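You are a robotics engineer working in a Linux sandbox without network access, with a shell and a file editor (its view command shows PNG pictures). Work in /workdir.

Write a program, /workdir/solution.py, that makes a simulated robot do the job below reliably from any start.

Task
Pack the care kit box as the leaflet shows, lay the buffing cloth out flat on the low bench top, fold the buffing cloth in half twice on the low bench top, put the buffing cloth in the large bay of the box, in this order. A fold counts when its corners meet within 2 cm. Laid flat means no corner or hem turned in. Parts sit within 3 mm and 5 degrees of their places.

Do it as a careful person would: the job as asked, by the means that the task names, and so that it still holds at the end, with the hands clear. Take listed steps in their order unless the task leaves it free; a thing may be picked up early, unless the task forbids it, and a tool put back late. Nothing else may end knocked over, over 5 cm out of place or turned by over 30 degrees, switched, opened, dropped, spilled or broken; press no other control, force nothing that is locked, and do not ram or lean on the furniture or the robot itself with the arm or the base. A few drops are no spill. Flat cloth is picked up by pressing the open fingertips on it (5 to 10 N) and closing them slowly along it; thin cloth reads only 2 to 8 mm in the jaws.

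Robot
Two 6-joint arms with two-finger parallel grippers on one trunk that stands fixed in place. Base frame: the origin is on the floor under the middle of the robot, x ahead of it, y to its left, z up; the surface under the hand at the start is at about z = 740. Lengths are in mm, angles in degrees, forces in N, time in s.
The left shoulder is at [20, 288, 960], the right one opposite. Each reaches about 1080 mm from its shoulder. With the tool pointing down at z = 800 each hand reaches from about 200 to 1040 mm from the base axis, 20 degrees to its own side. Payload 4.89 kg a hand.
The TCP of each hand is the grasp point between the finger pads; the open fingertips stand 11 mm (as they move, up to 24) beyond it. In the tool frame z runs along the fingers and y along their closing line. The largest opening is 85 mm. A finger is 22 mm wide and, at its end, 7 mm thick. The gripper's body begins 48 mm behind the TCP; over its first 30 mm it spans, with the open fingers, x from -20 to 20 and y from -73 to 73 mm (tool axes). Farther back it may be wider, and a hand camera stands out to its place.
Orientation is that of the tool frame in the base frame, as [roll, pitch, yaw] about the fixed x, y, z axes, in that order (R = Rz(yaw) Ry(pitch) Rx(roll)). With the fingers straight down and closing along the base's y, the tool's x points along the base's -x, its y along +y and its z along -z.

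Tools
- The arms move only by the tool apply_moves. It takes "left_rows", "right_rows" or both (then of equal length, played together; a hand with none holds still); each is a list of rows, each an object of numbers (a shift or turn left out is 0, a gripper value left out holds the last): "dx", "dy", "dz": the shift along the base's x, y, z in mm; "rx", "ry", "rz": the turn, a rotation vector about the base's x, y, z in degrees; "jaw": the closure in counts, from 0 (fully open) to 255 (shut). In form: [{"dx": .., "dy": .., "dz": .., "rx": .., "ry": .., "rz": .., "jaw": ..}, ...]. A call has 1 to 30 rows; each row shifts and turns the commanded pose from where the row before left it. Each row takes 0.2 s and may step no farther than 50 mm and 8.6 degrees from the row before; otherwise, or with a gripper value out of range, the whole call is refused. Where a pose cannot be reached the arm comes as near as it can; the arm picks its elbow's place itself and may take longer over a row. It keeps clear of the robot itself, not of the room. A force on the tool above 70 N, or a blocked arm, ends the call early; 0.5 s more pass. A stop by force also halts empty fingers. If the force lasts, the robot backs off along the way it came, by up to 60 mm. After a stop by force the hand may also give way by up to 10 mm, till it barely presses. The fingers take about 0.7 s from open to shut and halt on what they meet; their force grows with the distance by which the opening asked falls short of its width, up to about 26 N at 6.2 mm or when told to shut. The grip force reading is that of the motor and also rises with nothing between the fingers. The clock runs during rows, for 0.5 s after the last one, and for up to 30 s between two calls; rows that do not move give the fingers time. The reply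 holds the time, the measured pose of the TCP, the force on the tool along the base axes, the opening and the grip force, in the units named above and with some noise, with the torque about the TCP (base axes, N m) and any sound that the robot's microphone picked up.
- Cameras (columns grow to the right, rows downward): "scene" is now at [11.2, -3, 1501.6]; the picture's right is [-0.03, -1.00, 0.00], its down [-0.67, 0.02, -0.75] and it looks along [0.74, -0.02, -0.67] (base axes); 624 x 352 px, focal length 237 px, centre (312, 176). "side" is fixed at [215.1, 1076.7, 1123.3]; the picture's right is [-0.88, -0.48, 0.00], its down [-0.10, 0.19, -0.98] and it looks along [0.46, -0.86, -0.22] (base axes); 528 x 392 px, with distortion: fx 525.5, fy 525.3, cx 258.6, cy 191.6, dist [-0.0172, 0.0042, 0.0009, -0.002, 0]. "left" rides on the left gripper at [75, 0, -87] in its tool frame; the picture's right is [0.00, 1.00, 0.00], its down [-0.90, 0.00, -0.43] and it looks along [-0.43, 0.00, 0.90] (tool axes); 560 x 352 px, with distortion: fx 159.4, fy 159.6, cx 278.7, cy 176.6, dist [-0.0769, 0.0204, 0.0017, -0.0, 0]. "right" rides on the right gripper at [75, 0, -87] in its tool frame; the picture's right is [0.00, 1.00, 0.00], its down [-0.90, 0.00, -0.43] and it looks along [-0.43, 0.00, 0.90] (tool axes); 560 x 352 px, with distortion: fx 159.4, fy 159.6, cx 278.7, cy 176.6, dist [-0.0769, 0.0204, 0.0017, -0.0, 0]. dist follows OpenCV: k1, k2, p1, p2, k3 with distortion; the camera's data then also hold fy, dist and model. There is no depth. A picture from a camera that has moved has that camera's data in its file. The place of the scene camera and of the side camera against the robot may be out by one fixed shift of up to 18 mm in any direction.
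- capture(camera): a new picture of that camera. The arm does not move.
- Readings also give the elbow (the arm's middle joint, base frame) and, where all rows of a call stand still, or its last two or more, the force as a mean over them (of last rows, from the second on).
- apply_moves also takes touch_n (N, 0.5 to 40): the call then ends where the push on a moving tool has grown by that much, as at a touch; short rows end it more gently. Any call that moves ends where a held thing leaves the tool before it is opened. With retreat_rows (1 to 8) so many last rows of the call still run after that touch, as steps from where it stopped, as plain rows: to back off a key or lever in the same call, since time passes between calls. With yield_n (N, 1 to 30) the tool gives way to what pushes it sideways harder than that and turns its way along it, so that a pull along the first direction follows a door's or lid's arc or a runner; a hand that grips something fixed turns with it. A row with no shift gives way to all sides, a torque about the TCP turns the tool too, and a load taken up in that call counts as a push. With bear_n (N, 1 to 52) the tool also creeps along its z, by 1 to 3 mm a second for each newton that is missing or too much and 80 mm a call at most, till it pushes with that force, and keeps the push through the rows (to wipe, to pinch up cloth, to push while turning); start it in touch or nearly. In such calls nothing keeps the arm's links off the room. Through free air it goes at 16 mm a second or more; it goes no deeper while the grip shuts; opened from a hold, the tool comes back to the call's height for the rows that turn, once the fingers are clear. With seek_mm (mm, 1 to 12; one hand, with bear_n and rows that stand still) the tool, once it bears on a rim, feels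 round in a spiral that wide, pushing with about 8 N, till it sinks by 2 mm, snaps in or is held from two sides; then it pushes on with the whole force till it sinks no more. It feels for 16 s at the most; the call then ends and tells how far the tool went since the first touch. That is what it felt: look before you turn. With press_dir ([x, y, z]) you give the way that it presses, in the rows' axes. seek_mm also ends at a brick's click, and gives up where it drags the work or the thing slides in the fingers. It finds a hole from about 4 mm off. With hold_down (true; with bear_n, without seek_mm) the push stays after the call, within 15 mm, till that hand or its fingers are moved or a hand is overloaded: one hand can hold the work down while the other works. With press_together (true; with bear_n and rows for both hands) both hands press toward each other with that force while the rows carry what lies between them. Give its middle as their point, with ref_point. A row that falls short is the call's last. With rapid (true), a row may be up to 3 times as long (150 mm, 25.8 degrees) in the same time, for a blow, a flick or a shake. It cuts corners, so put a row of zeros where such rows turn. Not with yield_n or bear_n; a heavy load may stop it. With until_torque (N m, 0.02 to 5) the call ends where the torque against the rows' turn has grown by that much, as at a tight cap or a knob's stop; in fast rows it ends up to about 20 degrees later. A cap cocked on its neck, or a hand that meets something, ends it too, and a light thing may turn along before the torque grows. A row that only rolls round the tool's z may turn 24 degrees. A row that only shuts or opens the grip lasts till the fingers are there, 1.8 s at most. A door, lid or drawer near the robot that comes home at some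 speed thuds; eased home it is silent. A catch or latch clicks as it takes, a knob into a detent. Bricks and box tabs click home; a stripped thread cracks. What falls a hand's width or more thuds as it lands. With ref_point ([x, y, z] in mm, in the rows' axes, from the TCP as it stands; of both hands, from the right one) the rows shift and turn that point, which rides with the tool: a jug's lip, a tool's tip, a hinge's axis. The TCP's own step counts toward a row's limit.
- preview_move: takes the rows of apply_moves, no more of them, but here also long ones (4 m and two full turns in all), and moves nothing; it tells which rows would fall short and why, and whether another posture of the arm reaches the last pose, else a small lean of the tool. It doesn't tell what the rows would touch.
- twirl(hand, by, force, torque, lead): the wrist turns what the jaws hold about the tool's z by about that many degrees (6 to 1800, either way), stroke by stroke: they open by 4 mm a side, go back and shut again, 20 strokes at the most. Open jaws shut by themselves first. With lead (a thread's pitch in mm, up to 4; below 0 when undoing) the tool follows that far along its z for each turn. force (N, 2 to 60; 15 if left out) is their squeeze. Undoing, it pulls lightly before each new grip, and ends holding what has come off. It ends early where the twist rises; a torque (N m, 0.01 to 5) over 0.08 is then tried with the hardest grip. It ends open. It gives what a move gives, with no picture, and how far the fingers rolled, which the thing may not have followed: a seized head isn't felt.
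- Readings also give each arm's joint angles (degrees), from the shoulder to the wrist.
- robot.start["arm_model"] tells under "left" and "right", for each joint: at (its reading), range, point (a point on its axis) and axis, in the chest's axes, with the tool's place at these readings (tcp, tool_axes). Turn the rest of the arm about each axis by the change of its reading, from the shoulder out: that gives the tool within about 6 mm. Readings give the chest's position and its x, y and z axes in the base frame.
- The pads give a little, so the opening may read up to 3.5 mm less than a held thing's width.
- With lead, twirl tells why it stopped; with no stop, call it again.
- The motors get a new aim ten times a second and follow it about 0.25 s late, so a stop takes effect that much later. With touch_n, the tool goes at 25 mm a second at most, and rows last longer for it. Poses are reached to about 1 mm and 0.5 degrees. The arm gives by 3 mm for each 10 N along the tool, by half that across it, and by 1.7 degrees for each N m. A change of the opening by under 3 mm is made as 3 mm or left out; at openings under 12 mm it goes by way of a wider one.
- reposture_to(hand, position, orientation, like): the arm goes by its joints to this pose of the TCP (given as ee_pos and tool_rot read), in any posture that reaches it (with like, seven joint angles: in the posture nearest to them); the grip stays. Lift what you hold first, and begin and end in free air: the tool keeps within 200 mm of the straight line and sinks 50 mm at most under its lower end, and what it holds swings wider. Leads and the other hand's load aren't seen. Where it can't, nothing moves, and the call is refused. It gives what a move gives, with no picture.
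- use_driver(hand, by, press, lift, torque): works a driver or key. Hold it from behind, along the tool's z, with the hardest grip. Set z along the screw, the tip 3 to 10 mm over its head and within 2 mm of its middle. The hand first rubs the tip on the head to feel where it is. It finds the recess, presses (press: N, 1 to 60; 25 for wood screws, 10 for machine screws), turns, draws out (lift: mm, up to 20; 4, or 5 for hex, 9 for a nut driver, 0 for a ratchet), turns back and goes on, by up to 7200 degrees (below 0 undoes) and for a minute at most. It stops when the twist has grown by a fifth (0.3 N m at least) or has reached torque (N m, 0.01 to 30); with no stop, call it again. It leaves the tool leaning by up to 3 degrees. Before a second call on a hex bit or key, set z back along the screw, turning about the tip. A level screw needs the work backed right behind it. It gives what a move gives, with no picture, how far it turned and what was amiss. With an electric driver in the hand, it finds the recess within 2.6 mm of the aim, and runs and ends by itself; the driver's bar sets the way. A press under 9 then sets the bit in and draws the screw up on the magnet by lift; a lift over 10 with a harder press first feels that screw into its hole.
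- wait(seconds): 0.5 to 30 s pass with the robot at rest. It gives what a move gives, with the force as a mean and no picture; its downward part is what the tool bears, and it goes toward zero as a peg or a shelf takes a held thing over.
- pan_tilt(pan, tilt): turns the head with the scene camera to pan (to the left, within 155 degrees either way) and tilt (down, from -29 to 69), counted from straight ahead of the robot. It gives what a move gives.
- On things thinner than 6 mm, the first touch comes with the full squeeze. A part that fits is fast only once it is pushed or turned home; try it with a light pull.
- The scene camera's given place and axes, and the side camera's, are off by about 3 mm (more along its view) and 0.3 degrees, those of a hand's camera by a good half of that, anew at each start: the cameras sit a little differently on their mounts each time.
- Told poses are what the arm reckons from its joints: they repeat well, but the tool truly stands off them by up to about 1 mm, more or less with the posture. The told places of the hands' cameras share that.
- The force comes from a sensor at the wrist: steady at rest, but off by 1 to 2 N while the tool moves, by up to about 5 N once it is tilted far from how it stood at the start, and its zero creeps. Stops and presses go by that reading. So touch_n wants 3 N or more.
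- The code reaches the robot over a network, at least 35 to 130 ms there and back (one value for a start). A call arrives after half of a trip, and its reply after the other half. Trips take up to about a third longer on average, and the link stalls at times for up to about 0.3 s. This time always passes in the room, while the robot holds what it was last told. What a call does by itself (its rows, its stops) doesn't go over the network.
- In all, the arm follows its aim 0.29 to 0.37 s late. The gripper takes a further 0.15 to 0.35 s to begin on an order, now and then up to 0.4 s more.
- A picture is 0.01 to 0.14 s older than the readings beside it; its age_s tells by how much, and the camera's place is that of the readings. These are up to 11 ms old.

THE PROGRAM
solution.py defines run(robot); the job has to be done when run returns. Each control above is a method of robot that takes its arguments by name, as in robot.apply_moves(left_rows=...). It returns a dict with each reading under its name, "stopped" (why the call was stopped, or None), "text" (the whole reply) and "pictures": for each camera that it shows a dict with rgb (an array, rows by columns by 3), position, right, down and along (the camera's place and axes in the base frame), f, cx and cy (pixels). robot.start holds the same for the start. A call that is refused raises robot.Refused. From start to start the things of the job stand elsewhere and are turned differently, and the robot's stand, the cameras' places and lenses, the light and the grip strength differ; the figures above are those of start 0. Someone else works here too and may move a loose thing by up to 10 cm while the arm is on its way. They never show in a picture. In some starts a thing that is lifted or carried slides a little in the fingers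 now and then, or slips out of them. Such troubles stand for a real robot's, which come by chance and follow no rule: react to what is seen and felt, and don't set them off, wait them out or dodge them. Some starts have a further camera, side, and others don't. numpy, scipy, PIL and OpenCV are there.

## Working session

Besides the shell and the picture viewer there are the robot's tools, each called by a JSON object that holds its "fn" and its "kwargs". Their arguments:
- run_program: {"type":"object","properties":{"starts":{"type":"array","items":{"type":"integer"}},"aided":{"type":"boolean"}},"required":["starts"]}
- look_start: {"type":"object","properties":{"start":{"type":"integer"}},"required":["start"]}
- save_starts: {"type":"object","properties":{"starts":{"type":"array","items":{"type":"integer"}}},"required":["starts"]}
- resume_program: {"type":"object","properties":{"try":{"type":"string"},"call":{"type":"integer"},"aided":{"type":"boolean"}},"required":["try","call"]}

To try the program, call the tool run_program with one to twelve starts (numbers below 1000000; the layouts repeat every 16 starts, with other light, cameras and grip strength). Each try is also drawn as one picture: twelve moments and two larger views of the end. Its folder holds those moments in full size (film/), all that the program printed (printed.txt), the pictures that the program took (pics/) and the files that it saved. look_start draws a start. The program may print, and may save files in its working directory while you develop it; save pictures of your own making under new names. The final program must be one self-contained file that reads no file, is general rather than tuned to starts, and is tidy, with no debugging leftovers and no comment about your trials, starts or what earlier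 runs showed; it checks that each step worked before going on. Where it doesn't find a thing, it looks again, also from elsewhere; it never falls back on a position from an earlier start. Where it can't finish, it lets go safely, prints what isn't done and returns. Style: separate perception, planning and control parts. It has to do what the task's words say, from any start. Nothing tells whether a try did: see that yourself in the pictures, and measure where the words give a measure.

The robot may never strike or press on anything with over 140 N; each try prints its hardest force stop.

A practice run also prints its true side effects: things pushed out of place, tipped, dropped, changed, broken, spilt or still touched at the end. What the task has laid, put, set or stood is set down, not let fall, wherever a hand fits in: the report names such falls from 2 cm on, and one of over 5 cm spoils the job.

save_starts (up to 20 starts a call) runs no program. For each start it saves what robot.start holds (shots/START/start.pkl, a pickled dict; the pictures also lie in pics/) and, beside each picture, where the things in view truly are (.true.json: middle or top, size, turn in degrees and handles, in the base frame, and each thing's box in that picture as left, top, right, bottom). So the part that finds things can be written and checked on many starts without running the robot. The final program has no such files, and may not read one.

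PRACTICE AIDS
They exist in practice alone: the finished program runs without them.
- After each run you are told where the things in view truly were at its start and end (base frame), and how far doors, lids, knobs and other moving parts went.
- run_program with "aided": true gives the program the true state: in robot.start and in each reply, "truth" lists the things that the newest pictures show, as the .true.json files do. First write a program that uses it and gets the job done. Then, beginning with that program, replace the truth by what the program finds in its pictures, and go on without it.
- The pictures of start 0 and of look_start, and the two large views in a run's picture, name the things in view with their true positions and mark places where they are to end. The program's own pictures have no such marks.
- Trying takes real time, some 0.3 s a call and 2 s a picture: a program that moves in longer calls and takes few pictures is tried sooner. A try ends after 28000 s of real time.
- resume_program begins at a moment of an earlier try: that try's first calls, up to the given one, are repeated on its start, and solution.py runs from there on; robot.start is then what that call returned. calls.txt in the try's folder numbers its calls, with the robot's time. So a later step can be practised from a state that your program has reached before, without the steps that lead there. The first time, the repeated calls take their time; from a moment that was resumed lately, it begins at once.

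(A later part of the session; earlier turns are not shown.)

```bash
cd /workdir; cat dev/p44_pack.py dev/p20_scene.py
```

```text
# ======================================================================================
# Control: packing the rigid parts
# ======================================================================================
TRIES = ((0, 0), (0, 0), (0, 0.7), (0, -0.7), (0, 0), (0.7, 0), (-0.7, 0))      # offsets from a seat as seen
JIGGLE = ((1, 0), (0, 1), (-1, 0), (-1, 0), (0, -1), (0, -1), (1, 0), (1, 0), (0, 1), (-1, 0))


class Packer:
    """The left hand slides the box; the right one fetches the parts and fits them in."""

    def __init__(self, body, eyes, scene):
        self.body, self.eyes, self.scene = body, eyes, scene
        self.held = None        # the pose of the carried part in the frame of the tool that holds it

    def slide_box(self, y):
        """Slides the box to this y near the front edge, its small bay toward the robot."""
        goal = box_goal(self.scene, y)
        self.eyes.park("right")
        for _ in range(6):
            self.eyes.find_box("left")
            if is_at_work(self.scene, y):
                self.eyes.park("left")
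                return
            tools = plan_box_drag(self.body.arms["left"], self.scene, goal)
            self.eyes.travel("left", way_in(tools[0], self.scene.skyline(tools[0].p, tools[0].p, 250) + 85)[0], jaw=BOX_OPENING)
            self.body.move("left", tools[0].raised(25))
            if not self.body.touch("left", tools[0], 8) and 6 < self.body.set_jaw("left", 0) < 12:
                if not self.body.follow({"left": tools[1:]}, step=22):
                    self.scene.put_box(goal)
            self.body.set_jaw("left", BOX_OPENING)
            self.body.follow({"left": [self.body.pose("left").raised(70)]})
        raise Failed("the box could not be moved to its working place")

    def pack(self, part):
        may_fit, trouble, offsets = True, None, itertools.cycle(TRIES)
        for _ in range(20):
            try:
                views = self.eyes.locate(part)
                kind, pick = plan_move(self.body.arms["right"], self.scene, part, may_fit)
                self.take(part, pick, views)
                may_fit = True
                if kind == "hand over":
                    self.hand_over(part, pick.hold)
                    self.put_aside("left", part)
                    self.eyes.park("left")
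                elif kind == "set":
                    self.set_down("right", part, pick.goal)
                elif not self.fit_in(part, pick.goal, offsets):
                    raise Failed(f"the {part.name} would not go in")
                elif self.press_home(part):
                    self.scene.places[part] = self.scene.seat(part)
                    self.scene.packed.append(part)
                    return
                else:
                    may_fit = False
                    self.eyes.find_box("right")
            except Failed as failure:
                trouble = failure
                self.recover(part)
        raise Failed(f"the {part.name} is not in its place ({trouble})")

    def recover(self, part):
        """Empties the hands and makes sure of the box."""
        if self.held is not None and self.body.holds("right"):
            with contextlib.suppress(Failed):
                self.put_aside("right", part)
        for hand in HANDS:
            self.body.let_go(hand)
        self.held = None
        self.eyes.park("left")
        self.eyes.find_box("right")
        if not is_at_work(self.scene, PACKING_Y, 2.5):
            self.slide_box(PACKING_Y)

    def take(self, part, pick, views):
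        """Grips a part, after a last look from over it."""
        planned = self.scene.places[part]
        above, near, _ = way_in(pick.tool, CLEAR_Z)
        self.eyes.travel("right", above, jaw=pick.opening)
        self.body.move("right", near.raised(min(35, above.p[2] - near.p[2])))
        view = self.eyes.view("right")
        if any(self.scene.has_gone(p, [view]) for p in PARTS if p in self.scene.places and norm(self.scene.places[p].p - planned.p) < 120):
            raise Failed(f"the {part.name} or a neighbour has moved")
        pose = fit_edges(part, views + [view], planned, (2, 2, 2, 3, 3, 3), self.scene.solids(without=part)).pose
        tool = pose @ planned.inverse() @ pick.tool
        self.body.move("right", tool.backed(APPROACH))
        if self.body.touch("right", tool, 6) and norm(self.body.pose("right").p - tool.p) > 3:
            self.body.follow({"right": [tool.backed(APPROACH)]})
            raise Failed(f"the hand met something at the {part.name}")
        if not -3.6 < self.body.set_jaw("right", 0) - pick.hold.width < 2.5:
            raise Failed(f"the {part.name} is not in the fingers")
        held = self.body.pose("right").inverse() @ tool @ pick.hold.tool.inverse()
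        self.held = Pose(held.p + (pick.hold.tool.inverse().p - held.p) * Y, held.R)
        del self.scene.places[part]

    def hanging(self, hand):
        return self.body.pose(hand) @ self.held

    def carry(self, hand, part, goal):
        """Carries the part, low over the things on the bench, till it hangs in this pose."""
        self.body.move(hand, self.body.plumb(hand, -15), step=15)
        start, load = self.body.aims[hand], self.held.to_world(part.skin)
        self.body.move(hand, *plan_carry(self.body.arms[hand], self.scene, self.body.joints(hand), start, goal @ self.held.inverse(), load), step=35)

    def check_hold(self, hand, part, view):
        """Notes how the part sits in the fingers, where it may have slid."""
        if not self.body.holds(hand):
            raise Failed(f"the {part.name} slipped from the fingers")
        tool = self.body.pose(hand)
        steady = fit_edges(part, [view], tool @ self.held, (1.5, 1.5, 0.15, 0.15, 0.15, 0.4), (), tool.R)
        slid = best_fit(part, [view], tool @ self.held, (4, 0.5, 5, 0.3, 6, 0.3), (), tool.R)
        self.held = tool.inverse() @ (slid if slid.count > 1.3 * steady.count + 3 else steady).pose

    def set_down(self, hand, part, goal):
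        self.carry(hand, part, goal.raised(25))
        self.check_hold(hand, part, self.eyes.view(hand))
        tool = goal @ self.held.inverse()
        self.body.move(hand, tool.raised(8))
        self.body.touch(hand, tool.raised(-8), 4)
        self.scene.places[part] = self.hanging(hand)
        self.release(hand)

    def put_aside(self, hand, part):
        hold = Hold(self.held.inverse(), self.body.opening(hand), 0)
        goal = placing(self.body.arms[hand], self.scene, part, hold, standing_spots(self.scene, part))
        if goal is None:
            raise Failed(f"there is no room for the {part.name}")
        self.set_down(hand, part, goal)

    def release(self, hand):
        self.held = None
        self.body.set_jaw(hand, self.body.opening(hand) + 11)
        self.body.move(hand, *way_in(self.body.pose(hand), CLEAR_Z)[1::-1])

    def hand_over(self, part, hold):
        """Passes a slab from the right hand to the left, which then holds it by its upper edge."""
        pose, taking = plan_handover(self.scene, part, hold)
        self.carry("right", part, pose)
        self.check_hold("right", part, self.eyes.view("right"))
        tool = self.hanging("right") @ taking.tool
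        self.eyes.travel("left", tool.backed(80), jaw=taking.width + 30)
        self.body.move("left", tool.backed(30))
        if self.body.touch("left", tool, 8) or not self.body.is_at("left", tool) or abs(self.body.set_jaw("left", 0) - taking.width) > 3.6:
            raise Failed(f"the left hand missed the {part.name}")
        self.body.set_jaw("right", hold.width + 20)
        self.body.move("right", self.body.pose("right").backed(70))
        self.eyes.park("right")
        self.held = taking.tool.inverse()
        if taking.tool.R[2, 2] > 0:
            self.held = self.held @ Pose(np.zeros(3), turn(180 * X))

    def sight(self, part):
        """From one picture: the pose of the part in the hand, and its seat."""
        view = self.eyes.view("right")
        self.check_hold("right", part, view)
        hanging = [(part, self.hanging("right"))]
        box = self.scene.places[BOX]
        if not (self.scene.refit_box([view], box, hanging) or self.scene.find_box([view], around(box.p, 130), hanging)):
            raise Failed("the box is out of sight")
        return self.hanging("right"), self.scene.seat(part)

    def line_up(self, part, stance, height):
        """Brings the part in the hand to a pose (given against its seat), but this much higher, as nearly as the arm can."""
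        for _ in range(4):
            hanging, seat = self.sight(part)
            wanted = (seat @ stance).raised(height)
            miss = np.abs(wanted.p - hanging.p)
            if miss[:2].max() < 0.6 and miss[2] < 1.5 and (part in WELLS or np.abs(turn_of(wanted.R @ hanging.R.T)).max() < 0.35):
                return
            tool = wanted @ self.held.inverse()
            if miss[:2].max() > 8:
                self.body.move("right", self.body.plumb("right", hanging.p[2] - wanted.p[2] - 20), tool.raised(20), step=20)
            if miss.max() > 3:
                self.body.move("right", tool, step=20)
            else:
                self.body.nudge("right", tool)

    def fit_in(self, part, goal, offsets):
        """Lowers a part into its seat and lets go; tells whether it went in. If not, it is still in the hand."""
        depth = RACK.depth if part in WELLS else BOX.depth
        stance, gripped = self.scene.seat(part).inverse() @ goal, self.held
        self.carry("right", part, goal.raised(depth + 25))
        self.sight(part)
        for along, across in itertools.islice(offsets, 3):
            if norm(turn_of(self.held.R @ gripped.R.T)) > 5:
                return False
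            self.line_up(part, stance.shifted(vec(along, across, 0)), depth + (8 if part in WELLS else 5))
            hover = self.body.pose("right").p[2]
            if self.enter_well(part) if part in WELLS else self.enter_box(part):
                self.scene.places[part] = self.scene.seat(part)
                self.release("right")
                return True
            swivelled = self.above(part) < depth - 8        # with one end on the rim and the other one deep in
            self.body.move("right", self.body.plumb("right", self.body.pose("right").p[2] - hover), step=10)
            if swivelled:
                return False
        return False

    def above(self, part):
        return self.hanging("right").p[2] - self.scene.seat(part).p[2]

    def descend(self, part, height, force):
        """Lowers the part in the hand to this height over its seat; tells whether it met something."""
        return self.body.touch("right", self.body.plumb("right", self.above(part) - height), force, step=4)

    def jiggle(self, sinking):
        self.body.send({"right": [{"dx": dx, "dy": dy, "dz": -sinking / len(JIGGLE)} for dx, dy in JIGGLE] + [{}]})

    def bottom(self, part, depth):
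        """Lowers a part that has entered its seat as far as the fingers can follow; returns how far it fell short."""
        tips = self.body.pose("right").to_world([(x, 0, fingertip(self.body.opening("right"))) for x in (-11, 11)])[:, 2].min()
        room = tips - (self.scene.seat(part).p[2] - part.height / 2 + depth) - 2
        lowest = -1.5 if part is DIVIDER else max(self.above(part) - room, -1.5)
        if self.above(part) > max(lowest, 0) + 1:
            self.descend(part, lowest, 6)
        return self.above(part) - max(lowest, 0)

    def enter_box(self, part):
        """A slab swivels in the fingers before a rim is felt, so it always goes in with a jiggle."""
        self.descend(part, BOX.depth - 1.2, 3)
        self.jiggle(1.5)
        self.jiggle(2.0)
        return self.bottom(part, BOX.depth) < 5

    def enter_well(self, part):
        if self.descend(part, RACK.depth - 8, 3):
            rim = self.above(part)
            self.jiggle(1.5)
            if self.descend(part, rim - 8, 4) and self.above(part) > rim - 3:
                self.body.send({"right": [{}, {}]}, bear_n=7, seek_mm=3, press_dir=[0, 0, -1])
            if self.above(part) > max(rim - 5, RACK.depth - 6):
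                return False
        self.bottom(part, RACK.depth)
        return True

    def press_home(self, part):
        """Presses a part down with the shut fingers; tells whether its top is as low as it should be, and it looks right."""
        seat = self.scene.seat(part)
        top = seat.to_world((RACK_BRIDGE if part is RACK else 0, 0, part.height / 2))
        tool = tool_down(top + fingertip(0) * Z, min((-90, 90), key=lambda yaw: abs(yaw - bearing(-self.body.pose("right").R[:, 0]))))
        self.eyes.travel("right", Pose(at_height(tool.p, CLEAR_Z + 15), tool.R), jaw=0)
        view = self.eyes.view("right")
        self.scene.refit_box([view], self.scene.places[BOX], [(part, seat)])
        if norm(self.scene.seat(part).p - seat.p) > 8 or colour_match(part, [view], self.scene.seat(part), self.scene.solids(without=part)) < 0:
            return False
        tool = tool.shifted(self.scene.seat(part).p - seat.p)
        self.body.move("right", tool.raised(18))
        met = self.body.touch("right", tool.raised(-6), 7, step=4)
        height = self.body.pose("right").p[2] - tool.p[2]
        self.body.move("right", self.body.plumb("right", self.body.pose("right").p[2] - CLEAR_Z))
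        return met and -4.5 < height < 2


# ======================================================================================
# Perception: what is known of the bench
# ======================================================================================
def level_pose(p, yaw):
    return Pose(np.asarray(p, float), turn(yaw * Z))


def on_bench(box):
    return level_pose(at_height(box.p, BENCH_Z + BOX.half[2]), bearing(box.R[:, 0]))


def tilt_of(pose):
    return angle_between(pose.R[:, 2], Z)


def plain_pose(shape, pose):
    """Of the poses in which a symmetrical part looks the same, the one that is most nearly upright."""
    R = pose.R
    if shape is DIVIDER and (R[2, 2] if abs(R[2, 2]) > 0.7 else R[2, 1]) < 0 or shape is CORK and R[2, 2] < 0:
        R = R @ turn(180 * X)
    if isinstance(shape, Turned):
        R = frame_from(R[:, 2], np.cross(Z, R[:, 2]) if tilt_of(Pose(pose.p, R)) % 175 > 5 else Y)
    return Pose(pose.p, R)


def around(p, distance):
    return p[:2] - distance, p[:2] + distance


class Scene:
    """The last known places of the rigid things, the cloth's footprint and the bench's front edge."""

    def __init__(self):
        self.front = None
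        self.places = {}
        self.packed = []
        self.cloth = np.zeros((0, 3))

    def solids(self, without=None):
        return [(shape, pose) for shape, pose in self.places.items() if shape not in (without, BOARD)]

    def seat(self, part):
        """Where a part belongs."""
        if part in WELLS:
            return self.places[RACK] @ Pose(vec(WELLS[part], 0, RACK.half[2] - RACK.depth + part.height / 2), np.eye(3))
        along = SLOTS_Y if part is DIVIDER else SMALL_BAY_Y
        return self.places[BOX] @ level_pose((0, along, BOX.half[2] - BOX.depth + part.height / 2), 0)

    def put_box(self, pose):
        """Notes the box's place; what is packed goes with it."""
        for part in self.packed:
            self.places[part] = pose @ self.places[BOX].inverse() @ self.places[part]
        self.places[BOX] = pose

    def refit_box(self, views, guess, others=()):
        """Fits the box, with what is packed in it, near a guess; tells whether it is there."""
        guess = on_bench(guess)
        inside = [(part, self.places[BOX].inverse() @ self.places[part]) for part in self.packed]
        whole = Assembly([(BOX, level_pose((0, 0, 0), 0))] + [(part, pose) for part, pose in inside if part not in WELLS])
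        others = [(part, guess @ pose) for part, pose in inside if part in WELLS] + list(others)
        fit = best_fit(whole, views, guess, (7, 7, 0.15 if all(v.calibrated for v in views) else 2, 0.05, 0.05, 2), others, guess.R)
        if fit.support < 0.6 or fit.count < 40:
            return False
        self.put_box(fit.pose)
        return True

    def find_box(self, views, region, others=()):
        """Looks for the box within region; which way round it lies is taken from its last place."""
        rim = find_dark_rectangle(views, BOX.bay, BENCH_Z + BOX.height, region)
        if rim is None:
            return False
        last = bearing(self.places[BOX].R[:, 0]) if BOX in self.places else 0.0
        return self.refit_box(views, level_pose(rim.p, last + wrap(bearing(rim.R[:, 0]) - last, 180)), others)

    def orient_box(self, views):
        """Tells the empty box's ends apart by its slots."""
        ways = [self.places[BOX], self.places[BOX] @ level_pose((0, 0, 0), 180)]
        darkness = [slot_darkness(views, way) for way in ways]
        self.places[BOX] = ways[int(np.argmax(darkness))]
        return abs(darkness[0] - darkness[1]) > 0.08

    def find_board(self, views, region):
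        top = find_dark_rectangle(views, BOARD.size[:2] - 4, BENCH_Z + BOARD.height, region)
        if top is not None:
            self.places[BOARD] = level_pose(top.p - BOARD.half[2] * Z, 90 + wrap(bearing(top.R[:, 0]) - 90, 180))

    def refit_part(self, part, views, guesses):
        """Fits a part near the best of some guesses, either way round, level or tilted; tells whether it is there."""
        others = self.solids(without=part)
        ways = [np.eye(3)] + {TIN: [turn(180 * X)], RACK: [turn(180 * Z)]}.get(part, [])

        def rated(fitter, guess, level):
            tip = 0.5 if level else 6
            fit = fitter(part, views, settled(part, guess) if level else guess, (3, 3, 3, tip, tip, 6), others)
            match = colour_match(part, views, fit.pose, others)
            return 0.5 * match + 2 * fit.support + 0.1 * level, match, level, fit

        rough = [rated(fit_edges, Pose(guess.p, guess.R @ R), level) for guess in guesses for R in ways for level in (False, True)]
        fine = [rated(best_fit, fit.pose, level) for _, _, level, fit in sorted(rough, key=lambda entry: -entry[0])[:3]]
        rating, match, _, fit = max(fine, key=lambda entry: entry[0])
        self.last = match, fit.support, fit.count
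        if rating < 1.45 or match < -0.1 or fit.support < 0.5 or fit.count < 35:
            return False
        self.places[part] = plain_pose(part, fit.pose)
        return True

    def find_part(self, part, views, region):
        (x0, y0), high = region
        guesses = search(part, views, ((max(x0, self.front - 15), y0), high), self.solids(without=part))
        if part in self.places:
            guesses.append(self.places[part])
        if region[1][1] > self.places[BOX].p[1] - BOX.half[0] and (part not in WELLS or RACK in self.packed):
            guesses.append(self.seat(part))
        return self.refit_part(part, views, guesses)

    def has_gone(self, part, views):
        """Whether the views show that a part is no longer at its last place."""
        return colour_match(part, views, self.places[part], self.solids(without=part), unseen=1.0) < -0.2

    def obstacles(self, middle, without=None, reach=220.0):
        """Points on all that stands near a place, and the room that a hand has to leave to each."""
        floor = bench_grid(around(middle, reach), 5).reshape(-1, 3)
        ground = [floor[floor[:, 0] > self.front - 3]]
        things = [self.cloth + height * Z for height in (3, 15, 30, 42)]
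        for shape, pose in self.places.items():
            if shape is BOARD:
                ground.append(pose.to_world(BOARD.skin[BOARD.normals[:, 2] >= 0]))
                things += [pose.to_world(HOLDER.skin + holder) for holder in HOLDERS]
            elif shape is BOX:
                things.append(pose.to_world(BOX.skin[(BOX.hollow_distance(BOX.skin) > 0) & (BOX.normals[:, 2] >= 0)]))
            elif shape is not without:
                things.append(pose.to_world(shape.skin))
        near = lambda points: points[(np.abs(points[:, :2] - middle[:2]) < reach).all(axis=1)]
        return near(np.concatenate(ground)), near(np.concatenate(things))

    def skyline(self, a, b, width=110.0):
        """The height of the tallest thing near the way from a to b."""
        _, things = self.obstacles((a + b) / 2, reach=norm(b - a) / 2 + width)
        way = (b - a)[:2]
        shares = np.clip((things[:, :2] - a[:2]) @ way / max(way @ way, 1.0), 0, 1)
        near = np.linalg.norm(things[:, :2] - a[:2] - shares[:, None] * way, axis=1) < width
        return float(things[near, 2].max(initial=BENCH_Z + BOARD.height))
```

```bash
cd /workdir; cat dev/p46_cloth.py
```

```text
# ======================================================================================
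# Control: handling the cloth
# ======================================================================================
PRESS_DOWN = [0, 0, -1]
HIGH_LOOK_Z = 1075.0


class ClothHands:
    """What the hands can do with the cloth."""

    def __init__(self, body, eyes, scene):
        self.body, self.eyes, self.scene = body, eyes, scene

    def find(self, height=HIGH_LOOK_Z, z=CLOTH_Z):
        """Looks at the cloth from above till all its outline has been seen."""
        front = self.scene.front
        near = self.scene.cloth.mean(axis=0) if len(self.scene.cloth) else vec(front + 200, CLOTH_Y - 100, 0)
        hand, other = HANDS if near[1] > 60 else HANDS[::-1]
        self.eyes.park(other)
        region = (front - 70, -480), (front + 500, 480)
        look = lambda p, shift: self.eyes.look(hand, at_height(p + shift, height), at_height(p, BENCH_Z), yaws=(0, 30, -30))
        views = [look(near, side * (height - BENCH_Z) / 5 * Y) for side in (-1, 1)]
        for elsewhere in (vec(0, -220, 0), vec(0, 220, 0), vec(160, 0, 0), vec(-100, 0, 0)):
            outline = Outline(views, region, z)
            if outline and outline.sure.all():
                break
            views.append(look(outline.points[~outline.sure].mean(axis=0) if outline else near + elsewhere, 0 * Y))
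        sight = ClothSight(views, region, z)
        if not sight.outline:
            raise Failed("the cloth wasn't found")
        self.scene.cloth = at_height(sight.outline.middle, BENCH_Z)[None]
        return sight

    def look_again(self, hand, corner, reach=25.0):
        """A corner as the hand's camera shows it from close by, or None."""
        return Outline([self.eyes.view(hand)], around(corner.p, 90), corner.p[2]).corner_near(corner, reach)

    def pinch(self, hand, corner, later, inside=False):
        """Pinches up the cloth at a corner that is later to point along this bearing; returns the Pinch."""
        arm = self.body.arms[hand]
        pinch = plan_pinch(arm, corner, later)
        if pinch is None:
            raise Failed("the cloth is out of reach")
        self.eyes.travel(hand, tips_reaching(arm, at_height(corner.p, CLEAR_Z - 24), pinch.yaw), jaw=85)
        self.body.move(hand, pinch.tool.raised(65))
        outline = Outline([self.eyes.view(hand)], around(corner.p, 90))
        if not outline or outline.gaps([corner.p])[0] > 25 and not inside:
            raise Failed("the cloth has moved")
        seen = outline.corner_near(corner, 25)
        if seen:
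            pinch = Pinch(pinch.tool.shifted(seen.p - corner.p), pinch.yaw, pinch.out)
        self.body.move(hand, pinch.tool.raised(50 if inside else 22), jaw=PINCH_OPENING)
        self.body.touch(hand, pinch.tool.raised(-10), 4)
        closing = [{"jaw": jaw_counts(opening)} for opening in np.linspace(PINCH_OPENING, 12, 5)[1:]]
        self.body.send({hand: closing + [{"jaw": 255}, {}]}, bear_n=6, press_dir=PRESS_DOWN)
        self.body.move(hand, self.body.pose(hand).raised(20), step=15)
        if not self.has_cloth(hand):
            raise Failed("the cloth is not in the fingers")
        return pinch

    def tips(self, hand):
        return self.body.pose(hand).to_world(fingertip(0) * Z)

    def has_cloth(self, hand):
        return 0.15 < self.body.opening(hand) < 12 and self.body.squeeze(hand) > 1

    def carry(self, paths, step=30.0):
        """Moves hands that hold the cloth; they have to keep it."""
        self.body.go(paths, step=step)
        if not all(self.has_cloth(hand) for hand in paths):
            raise Failed("the cloth slipped from the fingers")

    def unpinch(self, hand):
        """Sets the pinched cloth on the bench and spreads its pleat by opening the fingers on it."""
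        self.body.touch(hand, self.body.plumb(hand, 40), 3)
        opening = [{"jaw": jaw_counts(opening)} for opening in np.linspace(0, PINCH_OPENING, 5)[1:]]
        self.body.send({hand: opening + [{}]}, bear_n=3, press_dir=PRESS_DOWN)
        self.lift_off([hand])

    def set_hem(self, corners):
        """Lets go of a hem that is held just over the bench, and pats down its corners ({hand: point}), which keep some bend."""
        self.body.send({hand: [{"jaw": jaw_counts(48)}, {}, {}] for hand in HANDS})
        self.body.go({hand: [self.body.pose(hand).backed(30)] for hand in HANDS}, step=15)
        toe, paths = toe_for(corners.values()) * 1.5, {hand: [] for hand in HANDS}
        for hand, (inset, z) in itertools.product(HANDS, ((22, 42), (22, 42), (21, 0), (21, 12), (8, 14), (8, 0), (8, 75))):
            tool = reachable_hem_tool(self.body.arms[hand], at_height(corners[hand] - inset * vec(1, SIDES[hand], 0), CLOTH_Z + z), 90, SIDES[hand], toe)
            paths[hand].append(tool.raised(11 * abs(tool.R[2, 0]) + 7 * abs(tool.R[2, 1]) - 0.5))
        self.body.go({hand: path[:2] for hand, path in paths.items()}, jaw=0)
        self.body.go({hand: path[2:] for hand, path in paths.items()}, step=7)

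    def lift_off(self, hands):
        self.body.go({hand: [self.body.pose(hand).raised(70)] for hand in hands}, step=20)

    def slide(self, start, goal, presses, opening=0.0, force=4.0):
        """Presses the fingertips on the cloth and slides it along the bench (see slide_paths)."""
        paths = slide_paths(self.body.arms, start, goal, presses, self.scene.front)
        for hand in HANDS:
            if hand not in paths:
                self.eyes.park(hand)
        for hand in sorted(paths, key=lambda hand: self.body.is_at(hand, PARKED[hand])):
            path = paths[hand] = [tool.backed(fingertip(opening) - fingertip(0)) for tool in paths[hand]]
            above = at_height(path[0].to_world(fingertip(opening) * Z), CLEAR_Z - 40)
            self.eyes.travel(hand, tips_reaching(self.body.arms[hand], above, presses[hand][1] + bearing(start.R[:, 0])), jaw=opening)
        self.body.go({hand: [path[0].raised(25)] for hand, path in paths.items()})
        for hand, path in paths.items():
            self.body.touch(hand, path[0].raised(-10), 3)
            path[:] = [tool.raised(self.body.aims[hand].p[2] - path[0].p[2]) for tool in path]
        self.body.follow(paths, step=14, bear_n=force, press_dir=PRESS_DOWN)
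        self.lift_off(list(paths))
        self.scene.cloth = (goal @ start.inverse()).to_world(self.scene.cloth)

    def steer(self, hand, start, goal):
        """Slides and turns the cloth as a whole, with the open fingertips on either side of a point."""
        half_turn = wrap(bearing(start.R[:, 0]) - bearing(goal.R[:, 0])) / 2
        self.slide(start, goal, {hand: (np.zeros(3), half_turn - bearing(start.R[:, 0]))}, opening=85, force=5)

    def draw_to_edge(self, ends, insets):
        """Drags the cloth by the ends of a hem till that stands out over the front edge; returns them there."""
        hem, length = hem_frame(ends)
        goal = level_pose((self.scene.front - OVERHANG, CLOTH_Y, CLOTH_Z), 0)
        presses = {hand: (vec(max(40, self.scene.front + 20 - end.p[0]), SIDES[hand] * (length / 2 - insets[hand] - 12), 0), 0.0) for hand, end in ends.items()}
        self.slide(hem, goal, presses)
        return {hand: self.end_at_edge(self.eyes.view(hand), end, SIDES[hand] * insets[hand]) for hand, end in sheet_ends(goal, (0, length)).items()}

    def end_at_edge(self, view, expected, inset, overhang=OVERHANG):
        """The end of a hem that has been drawn over the front edge, and is to be gripped inset to the right of it."""
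        outline = Outline([view], around(expected.p, 110), CLOTH_Z - 4)
        y = (outline.corner_near(expected, 25) or expected).p[1]
        hem = outline.points[np.abs(outline.points[:, 1] - y + inset) < 8, 0]
        if not len(hem) or not -10 < self.scene.front - hem.min() - overhang < 13:
            raise Failed("the cloth's hem is not at the edge")
        return Corner(vec(hem.min(), y, CLOTH_Z), expected.out, expected.flaw)

    def grip_hem(self, places, toe=0.0, opening=45.0, z=BENCH_Z - 1, overhang=OVERHANG):
        """Takes the hem that stands out over the front edge. Places are {hand: (y, the camera's side)}."""
        x = self.scene.front - 1 - toe / 6
        stages = [(x - overhang - 29, 860, 60), (x - overhang - 31, 800, 45), (x - overhang - 21, z + 12, HEM_PITCH + 3)]
        self.body.go({h: [hem_tool((sx, y, sz), pitch, 0, side, toe) for sx, sz, pitch in stages] for h, (y, side) in places.items()}, jaw=opening)
        self.body.go({h: [hem_tool((x, y, z), HEM_PITCH, 0, side, toe)] for h, (y, side) in places.items()}, step=15)
        self.body.send({hand: [{"jaw": 255}, {}] for hand in places})
        if not all(self.has_cloth(hand) for hand in places):
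            raise Failed("the hem is not in the fingers")
        return {hand: vec(x, y, z) for hand, (y, _) in places.items()}

    def grip_ends(self, ends, insets):
        """Takes such a hem beside its ends ({hand: Corner}); returns the places of the fingertips, and the hands' toe."""
        places = {hand: end.p[1] - SIDES[hand] * insets[hand] for hand, end in ends.items()}
        toe = toe_for(places.values())
        return self.grip_hem({hand: (y, SIDES[hand]) for hand, y in places.items()}, toe), toe

    def trail(self, hand, yaw):
        """Lets the cloth hang from one hand and trails it down along the bench."""
        start, tips = bearing(-self.body.pose(hand).R[:, 0]), self.tips(hand)
        way = lambda along, z: vec(self.scene.front + 140, CLOTH_Y - 25 + SIDES[hand] * along, z)
        stages = [(at_height(tips, max(tips[2], 860)), start), (way(30, 1130), start), (way(-120, 1140), yaw), (way(-170, 1135), yaw),
                  (way(-110, 1080), yaw), (way(170, BENCH_Z + 55), yaw), (way(195, BENCH_Z + 35), yaw)]
        self.carry({hand: [tips_reaching(self.body.arms[hand], p, yaw) for p, yaw in stages]})
        self.scene.cloth = way(0, BENCH_Z)[None]

    def drop(self):
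        """Sets down what the hands hold, opens them and draws them back."""
        holding = [hand for hand in HANDS if self.has_cloth(hand)]
        for hand in HANDS:
            now = self.body.pose(hand)
            if hand not in holding[-1:]:
                self.body.set_jaw(hand, PINCH_OPENING)
                self.body.follow({hand: [now.backed(40), Pose(at_height(now.backed(40).p, max(now.p[2], CLEAR_Z)), now.R)]})
                self.body.follow({hand: [PARKED[hand]]})
            else:
                holding = [hand]
        for hand in holding:
            with contextlib.suppress(Failed):
                if self.body.pose(hand).p[2] > BENCH_Z + 75:
                    self.trail(hand, 0.0)
            self.unpinch(hand)


class Spreader:
    """Lays the cloth out flat: hung from both hands, it is drawn onto the bench over the front edge."""
    ROUNDS = 14

    def __init__(self, hands):
        self.hands, self.body, self.eyes, self.scene = hands, hands.body, hands.eyes, hands.scene

    def spread(self):
        """Returns the near hem of the flat cloth."""
        trouble, before, stalls, tries = "it stays folded", 0.0, 0, 0
        for number in range(self.ROUNDS):
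            try:
                sight = self.hands.find()
                hem, openness = best_hem(sight), sight.openness()
                if openness < min(before + 0.02, 0.95):
                    stalls += 1 if openness > 0.6 else 2
                before = 0.0
                if is_in_box(self.scene, sight.outline):
                    self.fetch(sight)
                elif not hem or openness < 0.35 or stalls > 1:
                    stalls, tries = 0, tries + 1
                    self.open_out(first_hold(sight, max(tries - 2, 0)))
                elif abs(bearing(hem_frame(hem)[0].R[:, 0])) > 60:
                    self.swing(sight, hem)
                elif openness > 0.95 and sight.unevenness() < 7.5 + number / 4 and sight.outline.points[:, 0].min() > self.scene.front:
                    return hem
                else:
                    self.turn_over(hem)
                    before = openness
            except Failed as failure:
                trouble = failure
                self.hands.drop()
        raise Failed(f"the cloth is not laid out flat ({trouble})")

    def fetch(self, sight):
        """Takes cloth that lies badly in or on the box back to the bare bench."""
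        self.hands.pinch("left", Corner(sight.outline.core - 18 * X, -X, 9.0), 180, inside=True)
        self.hands.carry({"left": [tips_reaching(self.body.arms["left"], at_height(self.hands.tips("left"), 1120), 0)]})
        self.hands.trail("left", 0.0)
        self.hands.unpinch("left")

    def swing(self, sight, hem):
        """Turns the cloth so that a hem faces the robot."""
        frame = hem_frame(hem)[0]
        start = Pose(sight.outline.core, frame.R)
        place = start.to_local(frame.p)
        self.hands.steer("right", start, level_pose((self.scene.front + 60 - place[0], CLOTH_Y - place[1] / 2, start.p[2]), 0))

    def open_out(self, corner):
        """Takes one corner, trails the cloth from it, takes a second hold, and lays the cloth."""
        if plan_pinch(self.body.arms["right"], corner, -90) is None:
            start = level_pose(corner.p - 45 * corner.out, 0)
            goal = start.shifted(130 * unit(vec(self.scene.front + 100, CLOTH_Y, start.p[2]) - start.p))
            self.hands.slide(start, goal, {"right": (np.zeros(3), 0.0)})
            return
        right = self.hands.pinch("right", corner, -90)
        self.hands.trail("right", right.yaw_for(-90))
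        held = self.hands.tips("right")
        middle = at_height(held + 250 * Y, BENCH_Z)
        outline = Outline([self.eyes.look("left", at_height(middle, 1040), middle, yaws=(0, 30, -30))], around(middle, 220))
        if not outline:
            raise Failed("the trailing cloth is out of sight")
        second = second_hold(outline, held)
        swing = 90 - bearing(second.p - held)
        left = self.hands.pinch("left", second, bearing(second.out) + swing)
        yaws = {"left": left.yaw + swing, "right": right.yaw_for(swing - 80)}
        self.lay(lambda hand, p, _: tips_reaching(self.body.arms[hand], p, yaws[hand]), CLOTH_Y - 25, 100, 25, stretch=80)
        for hand in HANDS:
            self.hands.unpinch(hand)

    def turn_over(self, hem):
        """Takes the cloth by a hem and lays it anew, so that the other corners hang out and pass over the edge."""
        insets = hem_insets(hem)
        ends = self.hands.draw_to_edge(hem, insets)
        tips, toe = self.hands.grip_ends(ends, insets)
        tool_at = lambda hand, p, pitch: reachable_hem_tool(self.body.arms[hand], p, pitch, SIDES[hand], toe)
        self.hands.carry({h: [tool_at(h, tips[h] + 16 * Z, HEM_PITCH), tool_at(h, tips[h] + vec(30, 0, 60), 35)] for h in HANDS}, step=20)
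        self.lay(tool_at, CLOTH_Y, norm(tips["left"] - tips["right"]) / 2, OVERHANG)
        self.hands.set_hem({h: self.hands.tips(h) + (tips[h] - ends[h].p) * (1, -1, 0) + 3 * X for h in HANDS})

    def lay(self, tool_at, y, half, depth, stretch=0.0):
        """Lets the cloth hang from both hands, which hold it depth from its hem, and draws it onto the bench."""
        front = self.scene.front
        both = lambda *stages: {h: [tool_at(h, vec(front + x, y + SIDES[h] * half, z), pitch) for x, z, pitch in stages] for h in HANDS}
        self.hands.carry(both((110, 900, 60), (60, 1045, 75)))
        if stretch:
            self.body.follow({hand: [self.body.aims[hand].shifted(SIDES[hand] * stretch * Y)] for hand in HANDS}, step=5, touch_n=3)
            half = norm(self.hands.tips("left") - self.hands.tips("right")) / 2 - 5
        end = CLOTH_SIDE - depth + 22
        self.hands.carry(both((-30, 1040, 75), (-30, 900, 75), (70, 800, 78), (end - 50, 770, 82), (end, 750, 86)))
        self.scene.cloth = vec(front + 160, CLOTH_Y, BENCH_Z)[None]


class Folder:
    """Folds the flat cloth twice, each time by a hem that stands out over the front edge, and lays it in the box."""
    ARC = ((0, 755, HEM_PITCH), (39, 790, 30), (108, 850, 55), (152, 845, 70), (224, 772, 84))     # the fingertips' x, z and pitch
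    INSETS = dict.fromkeys(HANDS, HEM_INSET)
    DEPTH = 33.0        # the packet is gripped this far in, behind the springy loop of its last fold
    LAYING = ((135, 147, 60), (94, 123, 60), (36, 100, 60), (-1, 78, 60), (-27, 48, 63), (-42, 14, 67))       # along the bay, height, pitch
    PATS = ((-30, 50), (-30, 6), (-36, 22), (-56, 24), (-56, 7), (-56, 70))

    def __init__(self, hands):
        self.hands, self.body, self.eyes, self.scene = hands, hands.body, hands.eyes, hands.scene

    def measure(self, folds):
        """The pose and size of the cloth; None unless it lies on the bench as the neat rectangle that so many folds make."""
        sight = self.hands.find(1000, CLOTH_Z + 3)
        neat = sight.misfold(folds) < FOLD_LIMIT and not is_in_box(self.scene, sight.outline)
        return sheet_frame(sight.outline.sheet()) if neat else None

    def fold_over(self, ends):
        """Grips the hem beside its ends ({hand: Corner}) and lays each on the corner across from it."""
        tips, toe = self.hands.grip_ends(ends, self.INSETS)
        tool_at = lambda hand, p, z, pitch: reachable_hem_tool(self.body.arms[hand], at_height(p, z), pitch, SIDES[hand], toe)
        self.hands.carry({h: [tool_at(h, tips[h] + x * X, z, pitch) for x, z, pitch in self.ARC] for h in HANDS}, step=20)
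        targets = {}
        for hand in HANDS:
            expected = Corner(at_height(ends[hand].p + CLOTH_SIDE * X, CLOTH_Z + 1), heading(45 * SIDES[hand]), 0.0)
            targets[hand] = (self.hands.look_again(hand, expected, 35) or expected).p
        goals = landings(tips, {hand: ends[hand].p for hand in HANDS}, targets)
        self.hands.carry({hand: [tool_at(hand, goals[hand], 751 + toe / 5, 86)] for hand in HANDS}, step=10)
        self.hands.set_hem(targets)
        self.scene.cloth = ((targets["left"] + targets["right"]) / 2 - FOLDED_SIDE / 2 * X)[None]

    def first_fold(self, hem):
        self.fold_over(self.hands.draw_to_edge(hem, self.INSETS))

    def to_edge(self, hand, sheet, size, y, overhang):
        """Slides folded cloth till its near edge stands out over the bench's; returns that edge's ends there."""
        goal = level_pose((self.scene.front - overhang + size[0] / 2, y, sheet.p[2]), 0)
        self.hands.steer(hand, sheet, goal)
        self.eyes.travel(hand, tips_down((self.scene.front + 46 - overhang, y, BENCH_Z + 85), 0))
        view = self.eyes.view(hand)
        return {h: self.hands.end_at_edge(view, end, SIDES[h] * HEM_INSET, overhang) for h, end in sheet_ends(goal, size).items()}

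    def second_fold(self, strip, size):
        if size[0] < size[1]:
            strip, size = strip @ level_pose((0, 0, 0), 90), size[::-1]
        self.fold_over(self.to_edge("right", strip, size, CLOTH_Y, OVERHANG))

    def bay(self):
        """The pose of the middle of the large bay's floor, its x toward the right wall."""
        return self.scene.places[BOX] @ level_pose((0, LARGE_BAY_Y, BOX.half[2] - BOX.depth), 180)

    def stow(self, packet, size):
        """Takes the packet by the middle of its last fold and lays it in the large bay, drawing it in over the rim."""
        y = hem_frame(self.to_edge("left", packet, size, 0.0, self.DEPTH))[0].p[1]
        tip = self.hands.grip_hem({"left": (y, -1)}, opening=58, z=BENCH_Z + 1, overhang=self.DEPTH)["left"]
        over = lambda along, z, pitch: hem_tool(self.bay().to_world((along, 0, z)), pitch, bearing(self.bay().R[:, 0]), -1)
        rise = [hem_tool(tip + vec(dx, 0, dz), pitch, 0, -1) for dx, dz, pitch in ((0, 16, HEM_PITCH), (20, 70, 40), (60, 190, 60))]
        self.hands.carry({"left": rise + [over(190, 195, 60), over(90, 215, 60)]}, step=25)
        view, box = self.eyes.view("left"), self.scene.places[BOX]
        view.clear &= ndimage.maximum_filter(greenness(view), 7) < 0.19
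        if not (self.scene.refit_box([view], box) or self.scene.find_box([view], around(box.p, 130))):
            raise Failed("the box is out of sight")
        self.hands.carry({"left": [over(140, 195, 60)] + [over(*stage) for stage in self.LAYING]}, step=15)
        self.body.send({"left": [{"jaw": jaw_counts(28)}, {}, {}]})
        self.body.move("left", self.body.pose("left").backed(self.DEPTH + 35), step=15)
        self.body.move("left", over(*self.PATS[0], 90), jaw=0)
        self.body.move("left", *(over(*pat, 90) for pat in self.PATS), step=7)
        self.scene.cloth = self.bay().p[None]

    def is_stowed(self):
        """Whether the packet lies neatly within the large bay."""
        sight = self.hands.find(1000, self.bay().p[2] + 6)
        return sight.misfold(2) < FOLD_LIMIT + 4 and np.abs(self.bay().to_local(sight.outline.points)[:, :2]).max() < BOX.bay[0] / 2 + 4
```

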